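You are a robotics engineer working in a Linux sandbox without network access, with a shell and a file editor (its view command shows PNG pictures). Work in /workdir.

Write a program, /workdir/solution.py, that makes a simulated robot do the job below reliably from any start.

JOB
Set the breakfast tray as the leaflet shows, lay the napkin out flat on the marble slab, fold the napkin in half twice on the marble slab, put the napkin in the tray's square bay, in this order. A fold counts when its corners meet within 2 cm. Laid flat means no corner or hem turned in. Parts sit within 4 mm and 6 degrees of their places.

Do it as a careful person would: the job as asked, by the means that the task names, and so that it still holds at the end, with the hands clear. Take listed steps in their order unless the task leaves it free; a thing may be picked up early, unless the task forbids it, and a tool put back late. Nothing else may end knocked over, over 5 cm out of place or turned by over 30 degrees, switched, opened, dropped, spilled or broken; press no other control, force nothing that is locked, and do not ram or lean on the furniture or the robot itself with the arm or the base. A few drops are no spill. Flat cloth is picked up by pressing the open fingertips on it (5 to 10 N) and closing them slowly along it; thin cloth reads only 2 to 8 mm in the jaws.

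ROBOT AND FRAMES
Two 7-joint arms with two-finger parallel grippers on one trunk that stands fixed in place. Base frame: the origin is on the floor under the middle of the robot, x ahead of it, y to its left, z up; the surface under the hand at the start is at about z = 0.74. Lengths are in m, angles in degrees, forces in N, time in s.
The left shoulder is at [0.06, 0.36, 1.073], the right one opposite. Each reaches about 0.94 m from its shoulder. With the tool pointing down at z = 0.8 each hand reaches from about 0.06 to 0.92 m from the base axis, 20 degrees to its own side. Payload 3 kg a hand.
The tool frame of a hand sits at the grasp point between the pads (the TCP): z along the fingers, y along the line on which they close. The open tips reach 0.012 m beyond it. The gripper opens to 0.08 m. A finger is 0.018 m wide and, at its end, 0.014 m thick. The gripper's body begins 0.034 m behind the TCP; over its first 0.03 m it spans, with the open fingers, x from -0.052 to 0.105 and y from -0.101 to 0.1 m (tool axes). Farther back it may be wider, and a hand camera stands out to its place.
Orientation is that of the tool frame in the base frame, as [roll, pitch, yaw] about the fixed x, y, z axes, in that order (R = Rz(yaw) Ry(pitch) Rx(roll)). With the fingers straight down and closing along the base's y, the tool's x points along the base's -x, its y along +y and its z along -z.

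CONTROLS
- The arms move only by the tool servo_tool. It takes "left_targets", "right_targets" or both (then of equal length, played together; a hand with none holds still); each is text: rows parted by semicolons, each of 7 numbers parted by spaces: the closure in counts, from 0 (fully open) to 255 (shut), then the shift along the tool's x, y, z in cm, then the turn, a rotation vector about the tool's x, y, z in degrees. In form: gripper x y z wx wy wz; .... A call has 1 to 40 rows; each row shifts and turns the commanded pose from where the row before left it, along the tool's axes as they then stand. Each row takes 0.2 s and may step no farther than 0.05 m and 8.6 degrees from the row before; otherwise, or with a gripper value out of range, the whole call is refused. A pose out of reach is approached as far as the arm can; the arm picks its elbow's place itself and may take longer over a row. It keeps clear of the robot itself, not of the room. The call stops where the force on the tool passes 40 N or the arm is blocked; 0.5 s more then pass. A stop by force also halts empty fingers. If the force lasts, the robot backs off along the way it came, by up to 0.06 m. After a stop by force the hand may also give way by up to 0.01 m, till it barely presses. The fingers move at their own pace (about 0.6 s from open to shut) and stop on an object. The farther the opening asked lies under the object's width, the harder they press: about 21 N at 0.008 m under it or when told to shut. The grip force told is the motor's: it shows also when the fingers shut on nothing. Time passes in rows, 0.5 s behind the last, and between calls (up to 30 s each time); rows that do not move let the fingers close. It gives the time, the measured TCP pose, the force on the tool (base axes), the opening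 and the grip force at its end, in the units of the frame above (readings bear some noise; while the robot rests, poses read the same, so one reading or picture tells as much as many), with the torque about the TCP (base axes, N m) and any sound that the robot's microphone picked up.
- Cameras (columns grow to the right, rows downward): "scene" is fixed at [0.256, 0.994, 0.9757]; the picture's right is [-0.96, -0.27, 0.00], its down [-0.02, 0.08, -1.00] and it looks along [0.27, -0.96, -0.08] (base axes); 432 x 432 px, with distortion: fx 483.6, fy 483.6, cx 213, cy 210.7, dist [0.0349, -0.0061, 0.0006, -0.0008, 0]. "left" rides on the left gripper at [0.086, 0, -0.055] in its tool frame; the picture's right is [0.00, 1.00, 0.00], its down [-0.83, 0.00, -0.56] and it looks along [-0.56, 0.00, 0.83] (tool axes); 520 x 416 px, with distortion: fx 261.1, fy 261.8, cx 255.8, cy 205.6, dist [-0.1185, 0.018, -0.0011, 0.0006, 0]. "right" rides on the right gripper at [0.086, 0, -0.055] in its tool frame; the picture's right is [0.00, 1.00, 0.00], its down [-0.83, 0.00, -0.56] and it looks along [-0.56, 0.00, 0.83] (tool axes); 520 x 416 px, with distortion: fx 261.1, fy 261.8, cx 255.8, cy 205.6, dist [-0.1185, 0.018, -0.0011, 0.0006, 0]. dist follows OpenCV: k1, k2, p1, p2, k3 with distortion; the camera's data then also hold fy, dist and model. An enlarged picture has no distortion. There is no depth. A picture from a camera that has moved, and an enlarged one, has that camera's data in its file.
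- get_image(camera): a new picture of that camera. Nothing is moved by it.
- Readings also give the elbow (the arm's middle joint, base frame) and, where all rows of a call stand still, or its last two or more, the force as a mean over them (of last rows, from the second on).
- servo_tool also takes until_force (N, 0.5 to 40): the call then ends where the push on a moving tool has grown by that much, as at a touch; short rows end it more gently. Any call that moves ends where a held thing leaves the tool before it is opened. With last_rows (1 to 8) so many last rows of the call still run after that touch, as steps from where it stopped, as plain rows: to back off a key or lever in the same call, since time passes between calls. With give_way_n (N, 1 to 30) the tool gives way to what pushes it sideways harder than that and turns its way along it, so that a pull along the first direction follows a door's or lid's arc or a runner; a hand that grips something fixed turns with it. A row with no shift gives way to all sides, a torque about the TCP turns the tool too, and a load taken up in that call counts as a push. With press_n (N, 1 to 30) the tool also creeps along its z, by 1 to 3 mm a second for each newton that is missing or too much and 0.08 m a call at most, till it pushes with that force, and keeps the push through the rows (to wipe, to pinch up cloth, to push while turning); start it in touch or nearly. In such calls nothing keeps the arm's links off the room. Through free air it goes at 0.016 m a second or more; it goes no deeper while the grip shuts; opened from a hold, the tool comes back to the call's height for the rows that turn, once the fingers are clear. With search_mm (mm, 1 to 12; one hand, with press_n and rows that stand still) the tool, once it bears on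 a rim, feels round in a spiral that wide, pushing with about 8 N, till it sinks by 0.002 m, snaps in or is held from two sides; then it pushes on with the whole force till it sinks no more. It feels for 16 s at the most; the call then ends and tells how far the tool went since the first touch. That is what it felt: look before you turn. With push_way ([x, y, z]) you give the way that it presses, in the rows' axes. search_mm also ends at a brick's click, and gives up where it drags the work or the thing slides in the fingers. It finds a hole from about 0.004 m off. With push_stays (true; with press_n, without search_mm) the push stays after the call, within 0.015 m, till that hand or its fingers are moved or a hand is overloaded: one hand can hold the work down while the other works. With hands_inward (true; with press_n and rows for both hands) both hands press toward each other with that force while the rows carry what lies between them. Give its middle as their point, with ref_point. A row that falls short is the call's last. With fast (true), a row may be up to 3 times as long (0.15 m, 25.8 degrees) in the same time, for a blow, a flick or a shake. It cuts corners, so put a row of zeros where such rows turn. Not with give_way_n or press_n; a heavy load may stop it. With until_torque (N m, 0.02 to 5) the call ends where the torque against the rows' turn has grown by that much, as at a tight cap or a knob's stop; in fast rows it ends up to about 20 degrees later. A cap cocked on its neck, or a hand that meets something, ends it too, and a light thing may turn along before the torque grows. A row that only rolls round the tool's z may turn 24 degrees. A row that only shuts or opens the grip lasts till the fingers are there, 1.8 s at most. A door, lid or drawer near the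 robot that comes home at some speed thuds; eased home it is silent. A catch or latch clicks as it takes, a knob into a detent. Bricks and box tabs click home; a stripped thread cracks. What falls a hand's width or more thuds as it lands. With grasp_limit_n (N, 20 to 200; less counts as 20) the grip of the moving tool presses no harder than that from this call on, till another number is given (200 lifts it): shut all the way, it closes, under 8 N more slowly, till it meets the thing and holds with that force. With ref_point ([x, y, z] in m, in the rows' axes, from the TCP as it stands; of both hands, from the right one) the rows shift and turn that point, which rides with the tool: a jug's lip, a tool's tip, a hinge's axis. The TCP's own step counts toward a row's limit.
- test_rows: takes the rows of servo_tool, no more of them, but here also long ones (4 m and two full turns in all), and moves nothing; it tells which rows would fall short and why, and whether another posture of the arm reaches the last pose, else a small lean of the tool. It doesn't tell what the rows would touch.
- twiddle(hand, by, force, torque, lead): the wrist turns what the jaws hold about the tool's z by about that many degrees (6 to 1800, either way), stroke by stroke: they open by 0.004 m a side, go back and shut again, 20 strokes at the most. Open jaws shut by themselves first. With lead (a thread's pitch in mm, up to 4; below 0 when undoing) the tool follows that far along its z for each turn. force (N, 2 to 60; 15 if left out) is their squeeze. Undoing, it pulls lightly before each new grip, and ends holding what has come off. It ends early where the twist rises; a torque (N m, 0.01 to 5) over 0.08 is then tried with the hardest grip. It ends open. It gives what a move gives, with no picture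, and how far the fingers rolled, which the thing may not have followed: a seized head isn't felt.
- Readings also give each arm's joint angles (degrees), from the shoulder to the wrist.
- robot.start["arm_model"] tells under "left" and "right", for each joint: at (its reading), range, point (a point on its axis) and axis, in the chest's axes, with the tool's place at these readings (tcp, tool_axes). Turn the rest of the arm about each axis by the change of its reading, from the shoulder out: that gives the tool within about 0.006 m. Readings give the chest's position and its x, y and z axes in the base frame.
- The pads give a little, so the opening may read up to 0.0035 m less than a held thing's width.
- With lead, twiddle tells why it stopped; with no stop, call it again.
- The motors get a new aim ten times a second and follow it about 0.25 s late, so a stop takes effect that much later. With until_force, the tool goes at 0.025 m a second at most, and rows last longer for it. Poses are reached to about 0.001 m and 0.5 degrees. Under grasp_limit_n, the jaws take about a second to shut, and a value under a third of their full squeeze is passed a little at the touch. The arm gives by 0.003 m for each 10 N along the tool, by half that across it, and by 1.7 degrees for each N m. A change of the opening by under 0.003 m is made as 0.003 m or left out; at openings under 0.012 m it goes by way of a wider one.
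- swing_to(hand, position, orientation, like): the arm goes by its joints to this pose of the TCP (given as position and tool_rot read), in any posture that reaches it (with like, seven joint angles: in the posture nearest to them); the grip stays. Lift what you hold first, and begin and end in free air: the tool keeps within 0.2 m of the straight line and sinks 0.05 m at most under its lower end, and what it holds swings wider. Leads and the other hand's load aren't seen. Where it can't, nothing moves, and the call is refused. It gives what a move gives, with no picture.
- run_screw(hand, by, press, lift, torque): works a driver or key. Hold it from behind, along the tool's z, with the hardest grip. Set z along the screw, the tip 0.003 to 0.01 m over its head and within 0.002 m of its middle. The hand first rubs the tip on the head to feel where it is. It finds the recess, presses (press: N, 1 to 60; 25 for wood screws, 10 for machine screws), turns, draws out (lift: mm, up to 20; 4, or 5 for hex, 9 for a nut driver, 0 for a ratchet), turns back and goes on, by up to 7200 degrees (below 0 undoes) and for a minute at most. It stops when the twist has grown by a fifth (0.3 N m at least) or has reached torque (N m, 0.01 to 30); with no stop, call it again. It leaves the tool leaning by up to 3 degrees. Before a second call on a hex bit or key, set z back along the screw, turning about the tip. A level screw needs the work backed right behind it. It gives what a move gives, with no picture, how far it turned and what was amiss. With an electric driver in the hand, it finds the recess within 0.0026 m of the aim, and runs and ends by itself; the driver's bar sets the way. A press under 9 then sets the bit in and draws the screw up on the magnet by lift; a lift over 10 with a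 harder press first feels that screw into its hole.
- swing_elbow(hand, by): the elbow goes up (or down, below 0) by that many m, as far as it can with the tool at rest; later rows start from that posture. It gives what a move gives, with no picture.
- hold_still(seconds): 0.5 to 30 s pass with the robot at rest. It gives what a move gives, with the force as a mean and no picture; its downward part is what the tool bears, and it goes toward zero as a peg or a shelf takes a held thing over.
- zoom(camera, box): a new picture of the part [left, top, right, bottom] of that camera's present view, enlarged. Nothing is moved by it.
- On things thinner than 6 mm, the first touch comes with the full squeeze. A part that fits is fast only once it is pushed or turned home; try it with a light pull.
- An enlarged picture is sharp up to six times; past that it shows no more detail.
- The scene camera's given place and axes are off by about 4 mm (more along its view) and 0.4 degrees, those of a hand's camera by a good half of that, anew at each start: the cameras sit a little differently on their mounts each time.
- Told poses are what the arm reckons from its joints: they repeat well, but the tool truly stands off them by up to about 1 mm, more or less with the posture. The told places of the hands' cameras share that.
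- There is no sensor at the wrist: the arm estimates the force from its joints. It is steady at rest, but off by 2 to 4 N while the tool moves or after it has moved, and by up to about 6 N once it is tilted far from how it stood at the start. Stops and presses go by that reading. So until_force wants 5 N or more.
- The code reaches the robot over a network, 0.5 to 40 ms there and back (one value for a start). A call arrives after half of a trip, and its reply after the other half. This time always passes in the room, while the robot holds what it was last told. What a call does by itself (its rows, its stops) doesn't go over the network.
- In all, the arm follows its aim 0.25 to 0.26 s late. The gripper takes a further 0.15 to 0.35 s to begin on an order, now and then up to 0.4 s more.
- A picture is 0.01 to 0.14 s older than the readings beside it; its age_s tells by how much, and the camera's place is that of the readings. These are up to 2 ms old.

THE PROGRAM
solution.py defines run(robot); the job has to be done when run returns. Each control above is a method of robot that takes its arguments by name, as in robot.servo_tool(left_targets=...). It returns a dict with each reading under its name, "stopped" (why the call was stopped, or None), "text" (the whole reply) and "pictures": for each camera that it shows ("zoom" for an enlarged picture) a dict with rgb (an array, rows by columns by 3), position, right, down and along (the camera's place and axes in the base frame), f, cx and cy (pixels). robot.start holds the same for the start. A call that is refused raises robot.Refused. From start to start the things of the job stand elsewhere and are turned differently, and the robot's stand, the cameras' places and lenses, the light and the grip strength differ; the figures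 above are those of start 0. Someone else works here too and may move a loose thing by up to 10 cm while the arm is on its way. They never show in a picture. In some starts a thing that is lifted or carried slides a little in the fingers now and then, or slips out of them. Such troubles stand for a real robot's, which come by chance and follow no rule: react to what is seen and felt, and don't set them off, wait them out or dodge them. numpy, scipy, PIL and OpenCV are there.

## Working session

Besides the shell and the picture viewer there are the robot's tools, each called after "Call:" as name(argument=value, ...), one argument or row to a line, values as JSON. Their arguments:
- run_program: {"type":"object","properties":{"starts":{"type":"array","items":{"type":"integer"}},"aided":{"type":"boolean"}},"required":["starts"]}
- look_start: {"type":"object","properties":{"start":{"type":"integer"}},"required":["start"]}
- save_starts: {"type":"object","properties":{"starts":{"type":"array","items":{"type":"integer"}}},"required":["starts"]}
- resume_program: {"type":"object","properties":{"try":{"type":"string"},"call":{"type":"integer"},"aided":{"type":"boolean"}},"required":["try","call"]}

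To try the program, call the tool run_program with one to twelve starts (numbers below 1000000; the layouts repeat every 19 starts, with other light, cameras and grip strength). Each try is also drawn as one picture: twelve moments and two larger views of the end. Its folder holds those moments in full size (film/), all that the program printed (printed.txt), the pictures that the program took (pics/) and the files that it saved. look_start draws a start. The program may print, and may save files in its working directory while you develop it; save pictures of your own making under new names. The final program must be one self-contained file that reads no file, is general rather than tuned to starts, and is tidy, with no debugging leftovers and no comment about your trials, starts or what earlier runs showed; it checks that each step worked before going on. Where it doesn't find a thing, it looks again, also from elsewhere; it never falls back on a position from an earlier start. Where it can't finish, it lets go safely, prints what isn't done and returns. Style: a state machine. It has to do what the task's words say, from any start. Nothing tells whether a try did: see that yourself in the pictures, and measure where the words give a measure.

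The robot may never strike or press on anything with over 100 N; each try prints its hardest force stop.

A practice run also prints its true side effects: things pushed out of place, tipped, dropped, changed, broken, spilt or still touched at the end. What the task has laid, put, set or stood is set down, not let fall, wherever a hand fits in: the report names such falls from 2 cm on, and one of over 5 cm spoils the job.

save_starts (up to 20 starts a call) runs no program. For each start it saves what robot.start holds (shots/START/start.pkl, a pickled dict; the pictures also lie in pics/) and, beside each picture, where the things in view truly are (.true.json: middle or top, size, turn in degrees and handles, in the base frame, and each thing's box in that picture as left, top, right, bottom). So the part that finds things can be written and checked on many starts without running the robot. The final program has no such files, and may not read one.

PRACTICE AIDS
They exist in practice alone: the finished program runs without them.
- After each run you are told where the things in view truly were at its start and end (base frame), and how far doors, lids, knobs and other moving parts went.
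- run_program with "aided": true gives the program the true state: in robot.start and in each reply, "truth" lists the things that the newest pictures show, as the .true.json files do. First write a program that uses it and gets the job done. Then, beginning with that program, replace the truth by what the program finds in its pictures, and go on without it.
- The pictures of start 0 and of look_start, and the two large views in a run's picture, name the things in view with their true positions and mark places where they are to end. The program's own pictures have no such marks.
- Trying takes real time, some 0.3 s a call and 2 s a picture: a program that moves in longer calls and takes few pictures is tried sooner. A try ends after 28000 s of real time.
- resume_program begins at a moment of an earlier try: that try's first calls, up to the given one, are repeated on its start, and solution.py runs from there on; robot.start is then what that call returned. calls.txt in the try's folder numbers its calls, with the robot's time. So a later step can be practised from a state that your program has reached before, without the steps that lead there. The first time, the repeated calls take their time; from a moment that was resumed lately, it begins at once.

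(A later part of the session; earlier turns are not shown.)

```bash
cd /workdir; wc -l src/*.py; cat src/90_job.py
```

```text
   387 src/10_base.py
    69 src/20_calib.py
    95 src/25_outlines.py
   214 src/30_parts.py
   207 src/40_room.py
   378 src/50_tray.py
   134 src/55_fallen.py
   157 src/60_cloth.py
   688 src/70_napkin.py
   276 src/90_job.py
  2605 total
# ---------------------------------------------------------------- the job

class State(enum.Enum):
    LOOK_ROUND = "finding the slab, the tray and the leaflet"
    CALIBRATE = "calibrating the hand cameras"
    FIND_PARTS = "finding the parts"
    SET_PART = "seating a part"
    RIGHT_PART = "standing a fallen part up"
    FREE_PART = "putting a held part aside"
    CHECK_TRAY = "checking the tray"
    READ_NAPKIN = "looking at the napkin"
    SPREAD = "laying the napkin flat"
    SMOOTH = "smoothing the napkin's corners"
    TURN = "turning the napkin on the slab"
    HANG_OUT = "hanging the napkin out from a hem"
    MIDDLE = "sliding the napkin onto the slab"
    OFFER = "sliding the napkin to the table's edge"
    FOLD = "folding the napkin"
    STOW = "putting the napkin in the bay"
    CENTRE = "centring the napkin in the bay"
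    FREE_NAPKIN = "letting go of the napkin"
    LAST_CHECK = "checking the finished tray"
    DONE = "done"


class Job:
    """The state machine. The step of each state gives the next state, or raises Trouble."""

    OUTLOOKS = ((0.56, -0.1), (0.5, -0.22), (0.62, 0.0))
    CALIBRATION_VIEWS = (((-0.05, 0.4, 20, 8), (-0.05, 0.3, 100, 25), (-0.08, 0.36, 170, 10), (-0.02, 0.27, 60, 15)),
                         ((0.04, 0.3, 0, 15), (-0.12, 0.28, 140, 15), (0.0, 0.34, -30, 20)))

    def __init__(self, robot):
        self.cell = Cell(robot)
        self.arms, self.room = self.cell.arms, self.cell.room
        self.setter, self.napkin = TraySetter(self.cell), NapkinHandler(self.cell)
        self.righter = Righter(self.setter)
        self.visits, self.tries = collections.Counter(), collections.Counter()
        self.outlook, self.stowed = [], False
        # For each state: its step, the state that follows a trouble, and how often it may be entered.
        self.states = {
            State.LOOK_ROUND: (self.look_round, State.LOOK_ROUND, len(self.OUTLOOKS)),
            State.CALIBRATE: (self.calibrate_cameras, State.CALIBRATE, 2),
            State.FIND_PARTS: (self.find_parts, State.FIND_PARTS, 16),
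            State.SET_PART: (self.set_part, State.FREE_PART, 30),
            State.RIGHT_PART: (self.right_part, State.FREE_PART, 16),
            State.FREE_PART: (self.free_part, State.FREE_PART, 14),
            State.CHECK_TRAY: (self.check_tray, State.CHECK_TRAY, 18),
            State.READ_NAPKIN: (self.read_napkin, State.FREE_NAPKIN, 120),
            State.SPREAD: (self.spread, State.FREE_NAPKIN, 24),
            State.SMOOTH: (self.smooth, State.FREE_NAPKIN, 24),
            State.TURN: (self.turn, State.FREE_NAPKIN, 24),
            State.HANG_OUT: (self.hang_out, State.FREE_NAPKIN, 12),
            State.MIDDLE: (self.slide_to_middle, State.FREE_NAPKIN, 12),
            State.OFFER: (self.offer, State.FREE_NAPKIN, 30),
            State.FOLD: (self.fold, State.FREE_NAPKIN, 12),
            State.STOW: (self.stow, State.FREE_NAPKIN, 6),
            State.CENTRE: (self.centre, State.FREE_NAPKIN, 5),
            State.FREE_NAPKIN: (self.free_napkin, State.FREE_NAPKIN, 16),
            State.LAST_CHECK: (self.last_check, State.LAST_CHECK, 3),
        }

    def run(self):
        state = State.LOOK_ROUND
        while state is not State.DONE:
            step, after_trouble, most = self.states[state]
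            self.visits[state] += 1
            if NO_TRAY and self.arms.reading["clock"] > 850: return print("Gave up: time")  #dev
            if self.visits[state] > most:
                return self.give_up(state)
            print("==", state.name, self.arms.reading["clock"])  #dev
            try:
                before = state  #dev
                state = step()
                watch(self, before)  #dev
            except (Trouble, self.arms.robot.Refused) as trouble:
                print(f"Trouble while {state.value}: {trouble}.")
                state = after_trouble
        print("The tray is set, and the napkin lies folded in its bay.")

    def give_up(self, state):
        """Sets down what is held, takes the hands clear and says what is not done."""
        for free in (self.setter.free_hands, self.napkin.free_hands, self.clear_hands) if self.room.relief else ():
            with contextlib.suppress(Trouble, self.arms.robot.Refused):
                free()
        undone = [f"seat the {name}" for name in ORDER if name not in self.setter.seated]
        if not self.stowed:
            undone += ["lay the napkin flat and fold it once", "fold it a second time", "put it in the bay"][self.napkin.folds or 0:]
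        print(f"Gave up {state.value}. Not done: {', '.join(undone) or 'the last check'}.")

    def clear_hands(self):
        for hand in HANDS:
            self.cell.park(hand)

    # the room

    def look_round(self):
        arms, room = self.arms, self.room
        arms.move_both({hand: [at_height(arms.aim[hand], 1.08), Cell.parking(hand)] for hand in HANDS})
        arms.move("right", viewpoint(self.OUTLOOKS[self.visits[State.LOOK_ROUND] - 1], 0.5, 0, 16), settle=2)
        views = self.outlook
        views.append(arms.look("right"))
        room.slab, slab_score = fit_outline(views, slab_edges(), np.array([0.57, 0.0, 0.0]), 0.2, 6)
        room.tray, tray_score = fit_outline(views, tray_edges(0.015), np.append(room.on_slab(0, -0.35), 0), 0.12, 30)
        arms.move("right", viewpoint(room.on_slab(0.02, 0), 0.45, 10, 30), settle=2)
        views.append(arms.look("right"))
        room.leaflet, leaflet_score = fit_outline(views, leaflet_edges(), np.append(room.on_slab(0.16, 0), 0), 0.14, 15)
        print("slab", room.slab, slab_score, room.tray, tray_score, room.leaflet, leaflet_score)  #dev
        _SC["S"] = room.slab  #dev
        if slab_score < 0.15 or min(tray_score, leaflet_score) < 0.28:
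            raise Trouble("they do not all show")
        room.chart()
        return State.CALIBRATE

    def calibrate_camera(self, hand):
        """Finds how that camera sits on its mount, and its colour cast. Gives the views that were taken for it."""
        grid, views = to_world(self.room.slab * [1, 1, 0], make_grid((-0.2, -0.22), (0.12, 0.22), 0.001)), []
        for spots in self.CALIBRATION_VIEWS:
            views += self.cell.views(hand, *[(x, 0, far, -SIDE[hand] * yaw, slant) for x, far, yaw, slant in spots])
            correction = calibrate(views, grid) if views else None
            if correction is not None:
                self.arms.correction[hand], self.arms.white[hand] = correction, marble_tint(views, grid[::4, ::4])
                print("calib", hand, len(views), correction, self.arms.white[hand])  #dev
                return views
        raise Trouble(f"the {hand} camera's views of the slab do not agree")

    def calibrate_cameras(self):
        room, views = self.room, self.outlook
        above = self.calibrate_camera("right")[0]
        for view in views:
            view.correct(self.arms.correction["right"])
        room.slab = fit_outline(views, slab_edges(), room.slab, 0.012, 1)[0]
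        room.tray = fit_outline(views, tray_edges(0.008), room.tray, 0.012, 2)[0]
        room.leaflet = fit_outline(views, leaflet_edges(), room.leaflet, 0.012, 2)[0]
        sheet = find_sheet(above, self.napkin.ground(), 0)
        if sheet:
            room.napkin = sheet.points
        room.chart()
        self.calibrate_camera("left")
        return State.FIND_PARTS

    # the tray

    def find_parts(self):
        self.setter.survey()
        if NO_TRAY: sweep(self); self.setter.check_tray = lambda: 0; self.setter.seated = list(ORDER); return self.turn_to_napkin()  #dev
        return State.SET_PART

    def next_part(self):
        return next((name for name in ORDER if name not in self.setter.seated), None)

    def set_part(self):
        name = self.next_part()
        if name is None:
            return State.CHECK_TRAY
        if name in self.room.parts and name in self.setter.doubted:
            return State.RIGHT_PART
        print(name)  #dev
        self.setter.set_part(name)
        return State.SET_PART

    def right_part(self):
        self.righter.right(self.next_part())
        return State.SET_PART

    def free_part(self):
        self.setter.free_hands()
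        return State.CHECK_TRAY

    def check_tray(self):
        self.setter.check_tray()
        return self.turn_to_napkin() if len(self.setter.seated) == len(ORDER) else State.FIND_PARTS

    # the napkin

    def turn_to_napkin(self):
        self.room.napkin = np.zeros((0, 2))
        self.room.chart()
        return State.READ_NAPKIN

    def read_napkin(self):
        """Sees how the napkin lies, which tells whether the last step worked and what comes next."""
        napkin = self.napkin
        napkin.survey()
        if napkin.follows_end():
            if not napkin.overhangs(0.001 * max(self.tries[State.OFFER] - 2, 0)):
                return State.OFFER
            self.tries[State.OFFER] = 0
            return {None: State.HANG_OUT, 0: State.FOLD, 1: State.FOLD, 2: State.STOW}[napkin.folds]
        if napkin.folds == 2 and napkin.near_bay():
            if not napkin.in_bay() and self.visits[State.CENTRE] < 3:
                return State.CENTRE
            return State.LAST_CHECK if napkin.in_bay() and napkin.corners_meet(0.005) else State.SPREAD
        if self.tries[State.MIDDLE] > 2:
            return State.SPREAD
        if napkin.reaches_edge() and napkin.sheet.fill > 0.8:
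            return State.MIDDLE
        if not (napkin.folds and napkin.has_size(napkin.folds) and napkin.corners_meet()):
            napkin.folds = None
            if not (self.tries[State.SMOOTH] and napkin.lies_flat()):
                if napkin.is_narrow() and not self.tries[State.TURN]:
                    return State.TURN
                if napkin.has_size(0) and self.tries[State.SMOOTH] < 2:
                    return State.SMOOTH
                return State.OFFER if not self.tries[State.HANG_OUT] and napkin.find_hem() else State.SPREAD
            if not napkin.on_slab() and not self.tries[State.MIDDLE]:
                return State.MIDDLE
            napkin.folds = 0
        napkin.note_near_end()
        return State.OFFER

    def spread(self):
        """Spreads the napkin with both hands. One that lies folded, or will not open, is shaken out with one."""
        for state in (State.SMOOTH, State.MIDDLE, State.TURN, State.HANG_OUT, State.OFFER):
            self.tries[state] = 0
        sheet = self.napkin.sheet
        folded = sheet.fill > 0.86 and sheet.size.min() < 0.19
        self.napkin.spread(one_handed=folded or (self.visits[State.SPREAD] % 4 == 0 and sheet.fill < 0.8))
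        return State.READ_NAPKIN

    def smooth(self):
        self.tries[State.SMOOTH] += 1
        self.napkin.smooth_corners(again=self.tries[State.SMOOTH] > 1)
        return State.READ_NAPKIN

    def turn(self):
        self.tries[State.TURN] += 1
        self.napkin.turn_side_near()
        return State.READ_NAPKIN

    def hang_out(self):
        self.tries[State.SMOOTH] = self.tries[State.MIDDLE] = 0
        self.tries[State.HANG_OUT] += 1
        self.napkin.hang_out()
        return State.READ_NAPKIN

    def slide_to_middle(self):
        self.tries[State.MIDDLE] += 1
        self.napkin.slide_to_middle()
        return State.READ_NAPKIN

    def offer(self):
        self.tries[State.OFFER] += 1
        self.napkin.offer()
        return State.READ_NAPKIN

    def fold(self):
        self.tries[State.MIDDLE] = 0
        self.napkin.fold()
        return State.READ_NAPKIN

    def stow(self):
        self.setter.find_tray()
        self.room.chart()
        self.napkin.stow()
        return State.READ_NAPKIN

    def centre(self):
        self.napkin.centre_in_bay()
        return State.READ_NAPKIN

    def free_napkin(self):
        self.napkin.free_hands()
        return State.READ_NAPKIN

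    def last_check(self):
        self.stowed = True
        self.setter.check_tray()
        if len(self.setter.seated) < len(ORDER):
            return State.FIND_PARTS
        self.clear_hands()
        return State.DONE


def run(robot):
    Job(robot).run()
```

```bash
cd /workdir; cat src/50_tray.py
```

```text
# ---------------------------------------------------------------- setting the tray

ORDER = ("egg cup", "egg", "honey pot", "beaker", "butter pot", "salt shaker", "pepper shaker")
GRIP_HEIGHT = {"egg cup": 0.04, "egg": 0.032, "honey pot": 0.039, "beaker": 0.052, "butter pot": 0.029,
               "salt shaker": 0.044, "pepper shaker": 0.044}
CUP_FLOOR = 0.028
ON_REST = 0.005
FOUND, SURE = 0.2, 0.33
Plan = collections.namedtuple("Plan", "hand take opening put target")


class TraySetter:
    """Finds the parts, hands them across the slab where need be and seats them in the tray."""

    SURVEYS = (("left", (-0.08, 0.32, 0.36, 0, 26), (0.16, 0.33, 0.36, 0, 30), (0.0, 0.33, 0.38, 65, 28)),
               ("left", (0.2, 0.33, 0.26, 25, 35), (0.0, 0.33, 0.28, -70, 30), (-0.14, 0.3, 0.26, -110, 30),
                (-0.04, 0.05, 0.36, -30, 28)),
               ("right", (-0.04, 0.0, 0.38, 20, 28), (0.0, -0.3, 0.34, 0, 28), (0.08, -0.2, 0.3, 50, 30)))

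    def __init__(self, cell):
        self.cell, self.arms, self.room = cell, cell.arms, cell.room
        self.seated = []
        self.doubted, self.not_at = set(), collections.defaultdict(list)
        self.held = None

    def seat_of(self, name):
        if name == "egg":
            return self.seat_of("egg cup") + UP * CUP_FLOOR
        return lift(to_world(self.room.tray, WELLS[name][:2]), TRAY_FLOOR)

    # looking

    def places(self, name):
        """The places at which the part may stand."""
        room = self.room
        spots = to_world(room.slab, make_grid((-0.22, -0.48), (0.38, 0.5), 0.003)).reshape(-1, 2)
        spots = spots[~room.under_leaflet(spots)]
        for other, (foot, _) in room.parts.items():
            if other != name and {name, other} != {"egg", "egg rest"}:
                spots = spots[norm(spots - foot[:2]) > SHAPES[other].radius + SHAPES[name].radius - 0.008]
        for spot in self.not_at[name]:
            spots = spots[norm(spots - spot[:2]) > 0.03]
        on_tray = np.all(np.abs(to_frame(room.tray, spots)) < TRAY / 2, -1)
        feet = lift(spots, np.where(on_tray, TRAY_FLOOR, TABLE))
        if name == "egg" and "egg rest" in room.parts:
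            feet[norm(spots - room.parts["egg rest"][0][:2]) < 0.01, 2] = TABLE + ON_REST
        return feet

    @staticmethod
    def best_guess(name, views, places):
        """The part at the best of these places, standing or lying, whichever the views bear out more."""
        standing = SHAPES[name].rated(views, *SHAPES[name].find(views, places)[:2])
        lying = FALLEN[name].find(views, places)
        print("  fallen", name, *[(f.foot, f.axis, round(f.score, 2)) for f in (standing, lying)])  #dev
        return max(standing, lying, key=lambda find: find.score)

    def survey(self):
        """Finds every part that is not yet seated, looking on from elsewhere while one is missing or in doubt.

        Those that have not plainly shown upright by then may have fallen over, and want a closer look.
        """
        room, views = self.room, []
        wanted = [name for name in SHAPES if name not in self.seated]
        for hand, *spots in self.SURVEYS:
            room.chart()
            views += self.cell.views(hand, *spots)
            for name in wanted:
                room.parts.pop(name, None)
            found = {name: SHAPES[name].find(views, self.places(name)) for name in wanted}
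            doubtful = set(wanted) & set(ORDER)
            while found:
                name = max(found, key=lambda n: found[n].score)
                foot, _, score = found.pop(name)
                print("  survey", name, foot, round(score, 2))  #dev
                if score > (SURE if name in self.doubted else FOUND):
                    doubtful.discard(name)
                if score > (0.13 if name == "egg rest" else FOUND):
                    room.parts[name] = (foot, UP)
                    found.update({other: SHAPES[other].find(views, self.places(other)) for other in found
                                  if norm(found[other].foot - foot) < SHAPES[other].radius + SHAPES[name].radius})
            if not doubtful:
                break
        self.doubted = doubtful
        if doubtful: n = next(COUNT); [keep(f"sv{n}_{i}", view) for i, view in enumerate(views)]; print("  sv", n)  #dev
        for name in sorted(doubtful):
            foot, axis, score = self.best_guess(name, views, self.places(name))
            if score > 0.25:
                room.parts[name] = (foot, axis)

    def fit_tray(self, views, shift, turn, held=()):
        """Finds the tray anew, and takes the seated parts along with it."""
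        room = self.room
        bodies = [SHAPES[name].body(*room.parts[name]) for name in self.seated] if shift < 0.01 else []
        edges = tray_edges(0.003 if shift < 0.01 else 0.008, self.seated)
        views = [view.behind([*bodies, *held]) for view in views]
        frame, score = fit_outline(views, edges, room.tray, shift, turn, 0.0002)
        showing = outline_score(views, edges, frame[None], 0.0015)[1][0]
        print("  tray", frame, round(score, 2), round(showing, 2))  #dev
        if score < 0.45 * showing or not views:
            raise Trouble("the tray is not where it was")
        room.tray = room.tray + (frame - room.tray) * showing ** 2
        for name in self.seated:
            room.parts[name] = (self.seat_of(name), UP)

    def find_tray(self):
        """Finds the tray from above, and from aside where that does not show it."""
        views = []
        x, y = to_frame(self.room.slab, self.room.tray[:2])
        for way in ((0.36, 0, 15), (0.4, -40, 25)):
            self.room.chart()
            views += self.cell.views("right", (x + 0.04, y, *way))
            with contextlib.suppress(Trouble):
                return self.fit_tray(views, 0.11, 15)
        raise Trouble("the tray is nowhere to be seen")

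    def check_tray(self):
        """Looks the tray over and keeps as seated only those parts that stand in their seats."""
        self.find_tray()
        self.room.chart()
        x, y = to_frame(self.room.slab, to_world(self.room.tray, (0.1, 0)))
        doubtful = list(self.seated)
        for way in ((0.24, 0, 28), (0.24, 70, 20), (0.24, -50, 25)):
            for view in self.cell.views("right", (x, y, *way)) if doubtful else ():
                self.fit_tray([view], 0.006, 1)
                doubtful = [name for name in doubtful if not self.confirm(name, view, 0.52)]
        if "egg" in self.seated and "egg" not in doubtful:
            doubtful = [name for name in doubtful if name != "egg cup"]
        self.seated = [name for name in self.seated if name not in doubtful]

    @staticmethod
    def in_hand(name, view, grip):
        """The foot and axis of the held part in the tool frame: as they were, unless the view shows it slid."""
        shape, tool, best = SHAPES[name], view.tool, np.zeros(3)

        def fit(trials, reach):
            pivots = Rotation.from_rotvec(np.outer(trials[:, 2], [0, 1, 0]), degrees=True)
            feet, ups = pivots.apply(grip[0]) + trials[:, [0, 2, 1]] * [1, 0, 1], pivots.apply(grip[1])
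            return shape.score([view], tool[:3] + feet @ axes(tool).T, ups @ axes(tool).T, reach, False), feet, ups

        unmoved = fit(frames_around(best, (0.001, 0.002, 0), (0.0005, 0.0005, 1)), 0.0006)[0].max()
        for step in (0.003, 0.0015, 0.0006):
            steps = step * np.array([1, 1, 1500])
            trials = frames_around(best, 3 * steps, steps)
            scores, feet, ups = fit(trials, step)
            pick = np.argmax(scores - 8 * norm(trials[:, :2]) - 0.003 * np.abs(trials[:, 2]))
            best = trials[pick]
        print("  in hand", name, best * [1000, 1000, 1], round(scores[pick], 2), round(unmoved, 2))  #dev
        return (feet[pick], ups[pick]) if scores[pick] > unmoved + 0.12 else grip

    # planning

    def stances(self, hand, name, foot, pitch, opening, lean=0):
        """The poses in which the hand can hold the part at that place, with their worth, the best first.

        With a lean along its closing line, the hand also stands off that way, to get into a corner.
        """
        skin, found = hand_points(opening), []
        for yaw in range(-210, 211, 15):
            aside = np.sign(lean) * unit(yaw + 90)
            centre = foot[:2] + aside * (opening / 2 - SHAPES[name].radius - 0.004)
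            p = pose(centre, foot[2] + GRIP_HEIGHT[name], yaw, pitch, abs(lean) * aside)
            strain = arm_strain(hand, p)
            clearance = self.room.clearance(p, skin) if wrist_allows(hand, p) and strain < 1 else 0
            if clearance:
                twist = abs(yaw - bearing(p[:2] - SHOULDER[hand]) + 20 * SIDE[hand])
                found.append((np.log(clearance / 0.022) - twist / 300 - (abs(pitch) + 2 * abs(lean)) / 40 - 1.2 * strain, p))
        return sorted(found, key=lambda item: -item[0])

    def plan(self, hand, name, targets, least=-9.0, cramped=False):
        """How the hand can take the part and set it down at one of the targets, or None."""
        foot, width = self.room.parts[name][0], 2 * SHAPES[name].radius
        self.room.chart(without=[name, "egg cup", "egg rest"] if name == "egg" else [name])
        opening, options = OPEN if cramped else width + 0.018, []
        for pitch in (0, 12, 24, 36, -12, -24):
            takes = [stance for lean in ((-15, -7, 7, 15) if cramped else (0,))
                     for stance in self.stances(hand, name, foot, pitch, opening, lean)[:3]]
            for rank, target in enumerate(targets if takes else ()):
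                for put_worth, put in self.stances(hand, name, target, pitch, width + 0.01)[:3]:
                    options += [(worth + put_worth - 0.1 * rank - abs(put[3] - take[3]) / 600,
                                 Plan(hand, take, opening, put, target)) for worth, take in takes]
        options = sorted((option for option in options if option[0] > least), key=lambda option: -option[0])
        if options:
            self.cell.park(OTHER[hand])
        for worth, plan in options[:16]:
            path = [shifted(plan.take, dz=0.1), plan.take, shifted(plan.take, dz=0.05), shifted(plan.put, dz=0.05), plan.put]
            if self.arms.reaches({hand: path}):
                print("  plan", hand, name, round(worth, 2), plan.take, plan.put, cramped)  #dev
                return plan
        return None

    def relay_spots(self, name, start):
        """Free places that both hands reach, those nearest to the part's way from there first."""
        room = self.room
        room.chart(without=[name])
        spots = to_world(room.slab, make_grid((-0.17, -0.18), (0.12, 0.34), 0.02)).reshape(-1, 2)
        free = ndimage.distance_transform_edt(room.relief[0.003] <= TABLE + 0.001)[room.cells(spots)] * room.CELL
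        spread = np.array([norm(spots - SHOULDER[hand]) for hand in HANDS])
        cost = 12 * np.maximum(0.075 - free, 0) + 6 * np.maximum(np.abs(spread - 0.54) - 0.14, 0).sum(0)
        cost += 0.5 * (norm(spots - start[:2]) + norm(spots - room.tray[:2]))
        chosen = []
        for i in np.argsort(cost):
            if free[i] > SHAPES[name].radius + 0.015 and all(norm(spots[i] - c[:2]) > 0.05 for c in chosen):
                chosen.append(lift(spots[i], TABLE))
        return chosen[:4]

    # handling

    def holds(self, hand, name):
        return -0.013 < self.arms.opening(hand) - 2 * SHAPES[name].radius < 0.004

    def take(self, name, plan):
        """Grips the part where a close look shows it. Gives its foot and axis in the tool frame."""
        arms, shape, hand, take = self.arms, SHAPES[name], plan.hand, plan.take
        foot = self.room.parts[name][0]
        self.room.chart()
        arms.set_opening(hand, plan.opening)
        hover = at_height(take, foot[2] + shape.height + 0.04)
        if not self.cell.travel(hand, hover):
            raise Trouble(f"the {hand} hand has no way to the {name}")
        view = arms.look(hand)
        keep(f"hover{next(COUNT)}_{name}", view)  #dev
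        seen, score = shape.find_close(view, foot)
        print("  hover", name, seen, (seen - foot) * 1000, round(score, 2))  #dev
        if score < 0.52:
            raise Trouble(f"the {name} is not where it was")
        take = shifted(take, *(seen - foot))
        if arms.move(hand, at_height(take, hover[2]), take, step=0.006, settle=1, until_force=8):
            raise Trouble(f"the fingers met something on their way down to the {name}")
        arms.home_in(hand, take)
        view = arms.look(hand)
        keep(f"down{next(COUNT)}_{name}", view)  #dev
        score = shape.score([view], shape.refine([view], seen)[None], UP, 0.0012, coloured=False)[0]
        print("  down", name, (shape.refine([view], seen) - seen) * 1000, round(score, 2))  #dev
        if score < 0.35:
            raise Trouble(f"the {name} is not between the fingers")
        return self.close_on(hand, name, seen, UP)

    @staticmethod
    def grip_at(p, foot, axis):
        """The foot and axis of a part in the frame of a tool that has closed on it at this pose."""
        return (foot - p[:3]) @ axes(p) * [1, 0, 1], axis @ axes(p)

    def close_on(self, hand, name, foot, axis):
        arms = self.arms
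        arms.grip([hand], 2 * SHAPES[name].radius - 0.014, grasp_limit_n=20 if name == "egg" else 200)
        print("  grip", arms.opening(hand), arms.reading[hand + "_gripper_force"])  #dev
        if not self.holds(hand, name):
            raise Trouble(f"the fingers did not close on the {name}")
        del self.room.parts[name]
        self.held = hand, name, self.grip_at(arms.measured(hand), foot, axis)
        return self.held[2]

    def carry(self, hand, name, grip, goal):
        """Carries the part low over the table, so that it could not fall far."""
        shape, (foot, axis) = SHAPES[name], grip
        skin = np.concatenate([hand_points(2 * shape.radius), shape.body(foot, axis), [foot]])
        self.room.chart()
        if not self.cell.travel(hand, goal, skin, TABLE + GRIP_HEIGHT[name] + 0.011):
            raise Trouble(f"the {hand} hand has no way on with the {name}")
        if not self.holds(hand, name):
            raise Trouble(f"the {name} slipped out")

    @staticmethod
    def upright_at(put, grip, target):
        """The pose, near the planned one, that has the held part upright on the target."""
        foot, axis = grip
        p = pose(put, 0, put[3], np.degrees(np.arctan2(axis[0], -axis[2])))
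        return shifted(p, *(target - p[:3] - axes(p) @ foot))

    def let_go(self, hand, name):
        arms = self.arms
        arms.grip([hand], 2 * SHAPES[name].radius + 0.01)
        self.held = None
        rise = SHAPES[name].height - GRIP_HEIGHT[name] + 0.04
        arms.move(hand, shifted(arms.aim[hand], dz=rise), step=0.015, settle=2)

    def lower(self, hand, goal):
        """Sets the held part down. Tells how far above the goal it came to rest."""
        arms = self.arms
        near = shifted(goal, dz=min(0.013, arms.aim[hand][2] - goal[2]))
        if not arms.move(hand, near, step=0.005, until_force=6):
            arms.move(hand, shifted(goal, dz=-0.002), step=0.002, until_force=5)
        print("  lower", (arms.measured(hand) - goal) * [1000, 1000, 1000, 1, 1, 1], arms.force(hand), arms.reading["stopped"])  #dev
        return arms.measured(hand)[2] - goal[2]

    def put_on_table(self, hand, name, grip, put, target):
        self.carry(hand, name, grip, self.upright_at(put, grip, target + 0.012 * UP))
        view = self.arms.look(hand)
        keep(f"held{next(COUNT)}_{name}", view)  #dev
        grip = self.in_hand(name, view, grip)
        self.lower(hand, self.upright_at(put, grip, target))
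        self.let_go(hand, name)
        self.room.parts[name] = (target, UP)

    def put_in_seat(self, name, grip, put, offsets):
        """Lines the part up over its seat by eye and lowers it in. False where it stays on the rim."""
        arms, hand = self.arms, "right"
        above = UP * (0.026 if name == "egg" else 0.018)
        self.carry(hand, name, grip, self.upright_at(put, grip, self.seat_of(name) + above))
        for offset in offsets:
            view = arms.look(hand)
            keep(f"seat{next(COUNT)}_{name}", view)  #dev
            if not self.holds(hand, name):
                raise Trouble(f"the {name} slipped out")
            self.in_hand(name, view, grip)  #dev
            self.fit_tray([view], 0.006, 1, [view.tool[:3] + SHAPES[name].body(*grip) @ axes(view.tool).T])
            goal = self.upright_at(put, grip, self.seat_of(name) + lift(offset, 0))
            arms.home_in(hand, shifted(goal, *above), 0.0003)
            if self.lower(hand, goal) < 0.0045 and self.holds(hand, name):
                self.let_go(hand, name)
                return True
            arms.move(hand, shifted(goal, *above), step=0.01, settle=2)
        return False

    def put_aside(self):
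        """Stands what a hand still holds on a free place nearby."""
        hand, name, grip = self.held
        now = self.arms.aim[hand]
        pitch = np.degrees(np.arctan2(grip[1][0], -grip[1][2]))
        spots = self.relay_spots(name, now)
        if hand == "right":
            spots.insert(0, lift(to_world(self.room.tray, BAY), TRAY_FLOOR))
        self.room.chart()
        for spot in sorted(spots, key=lambda s: norm(s - now[:3])):
            for _, put in self.stances(hand, name, spot, pitch, OPEN)[:4]:
                if self.arms.reaches({hand: [shifted(put, dz=0.05), put]}):
                    self.put_on_table(hand, name, grip, put, spot)
                    return
        raise Trouble(f"there is no place to put the {name} aside")

    def free_hands(self):
        if self.held and self.holds(*self.held[:2]):
            self.put_aside()
        self.held = None

    def confirm(self, name, view, least=0.62):
        """Whether the view shows the part upright in its seat."""
        seat = self.seat_of(name)
        others = [SHAPES[other].body(*self.room.parts[other]) for other in self.seated
                  if norm(self.seat_of(other)[:2] - view.position[:2]) < norm(seat[:2] - view.position[:2]) - 0.02]
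        foot, score = SHAPES[name].find_close(view.behind(others, seat[2] + (0.019 if name == "egg" else 0.011)), seat)
        print("  confirm", name, (foot - seat) * 1000, round(score, 2))  #dev
        return norm(foot - seat) < 0.005 and score > least

    def seat(self, name, plan, offsets):
        if not self.put_in_seat(name, self.take(name, plan), plan.put, offsets):
            return False
        self.room.parts[name] = (self.seat_of(name), UP)
        view = self.arms.look("right")
        keep(f"done{next(COUNT)}_{name}", view)  #dev
        if not self.confirm(name, view):
            raise Trouble(f"the {name} is not seated")
        self.seated.append(name)
        return True

    def set_part(self, name):
        """Brings the part to its seat. One that stays on the rim is stood aside and gripped afresh."""
        self.doubted.add(name)
        if name not in self.room.parts:
            raise Trouble(f"the {name} is nowhere to be seen")
        plan = self.plan("right", name, [self.seat_of(name)], least=-2.5)
        foot = self.room.parts[name][0]
        if not plan:
            spots = self.relay_spots(name, foot)
            hand = "left" if to_frame(self.room.slab, foot)[1] > 0.05 else "right"
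            relay = (self.plan(hand, name, spots, least=-3.2) or self.plan(hand, name, spots, cramped=True)
                     or self.plan(hand, name, spots))
            if relay:
                self.put_on_table(hand, name, self.take(name, relay), relay.put, relay.target)
        for offsets in (np.zeros((1, 2)), np.vstack([(0, 0), 0.0017 * unit(np.array([0, 180, 60, 240, 120, 300]))])):
            plan = plan or self.plan("right", name, [self.seat_of(name)])
            if not plan:
                raise Trouble(f"no hand can get at the {name}")
            if self.seat(name, plan, offsets):
                return self.doubted.discard(name)
            self.put_aside()
            plan = None
        raise Trouble(f"the {name} does not go into its seat")
```

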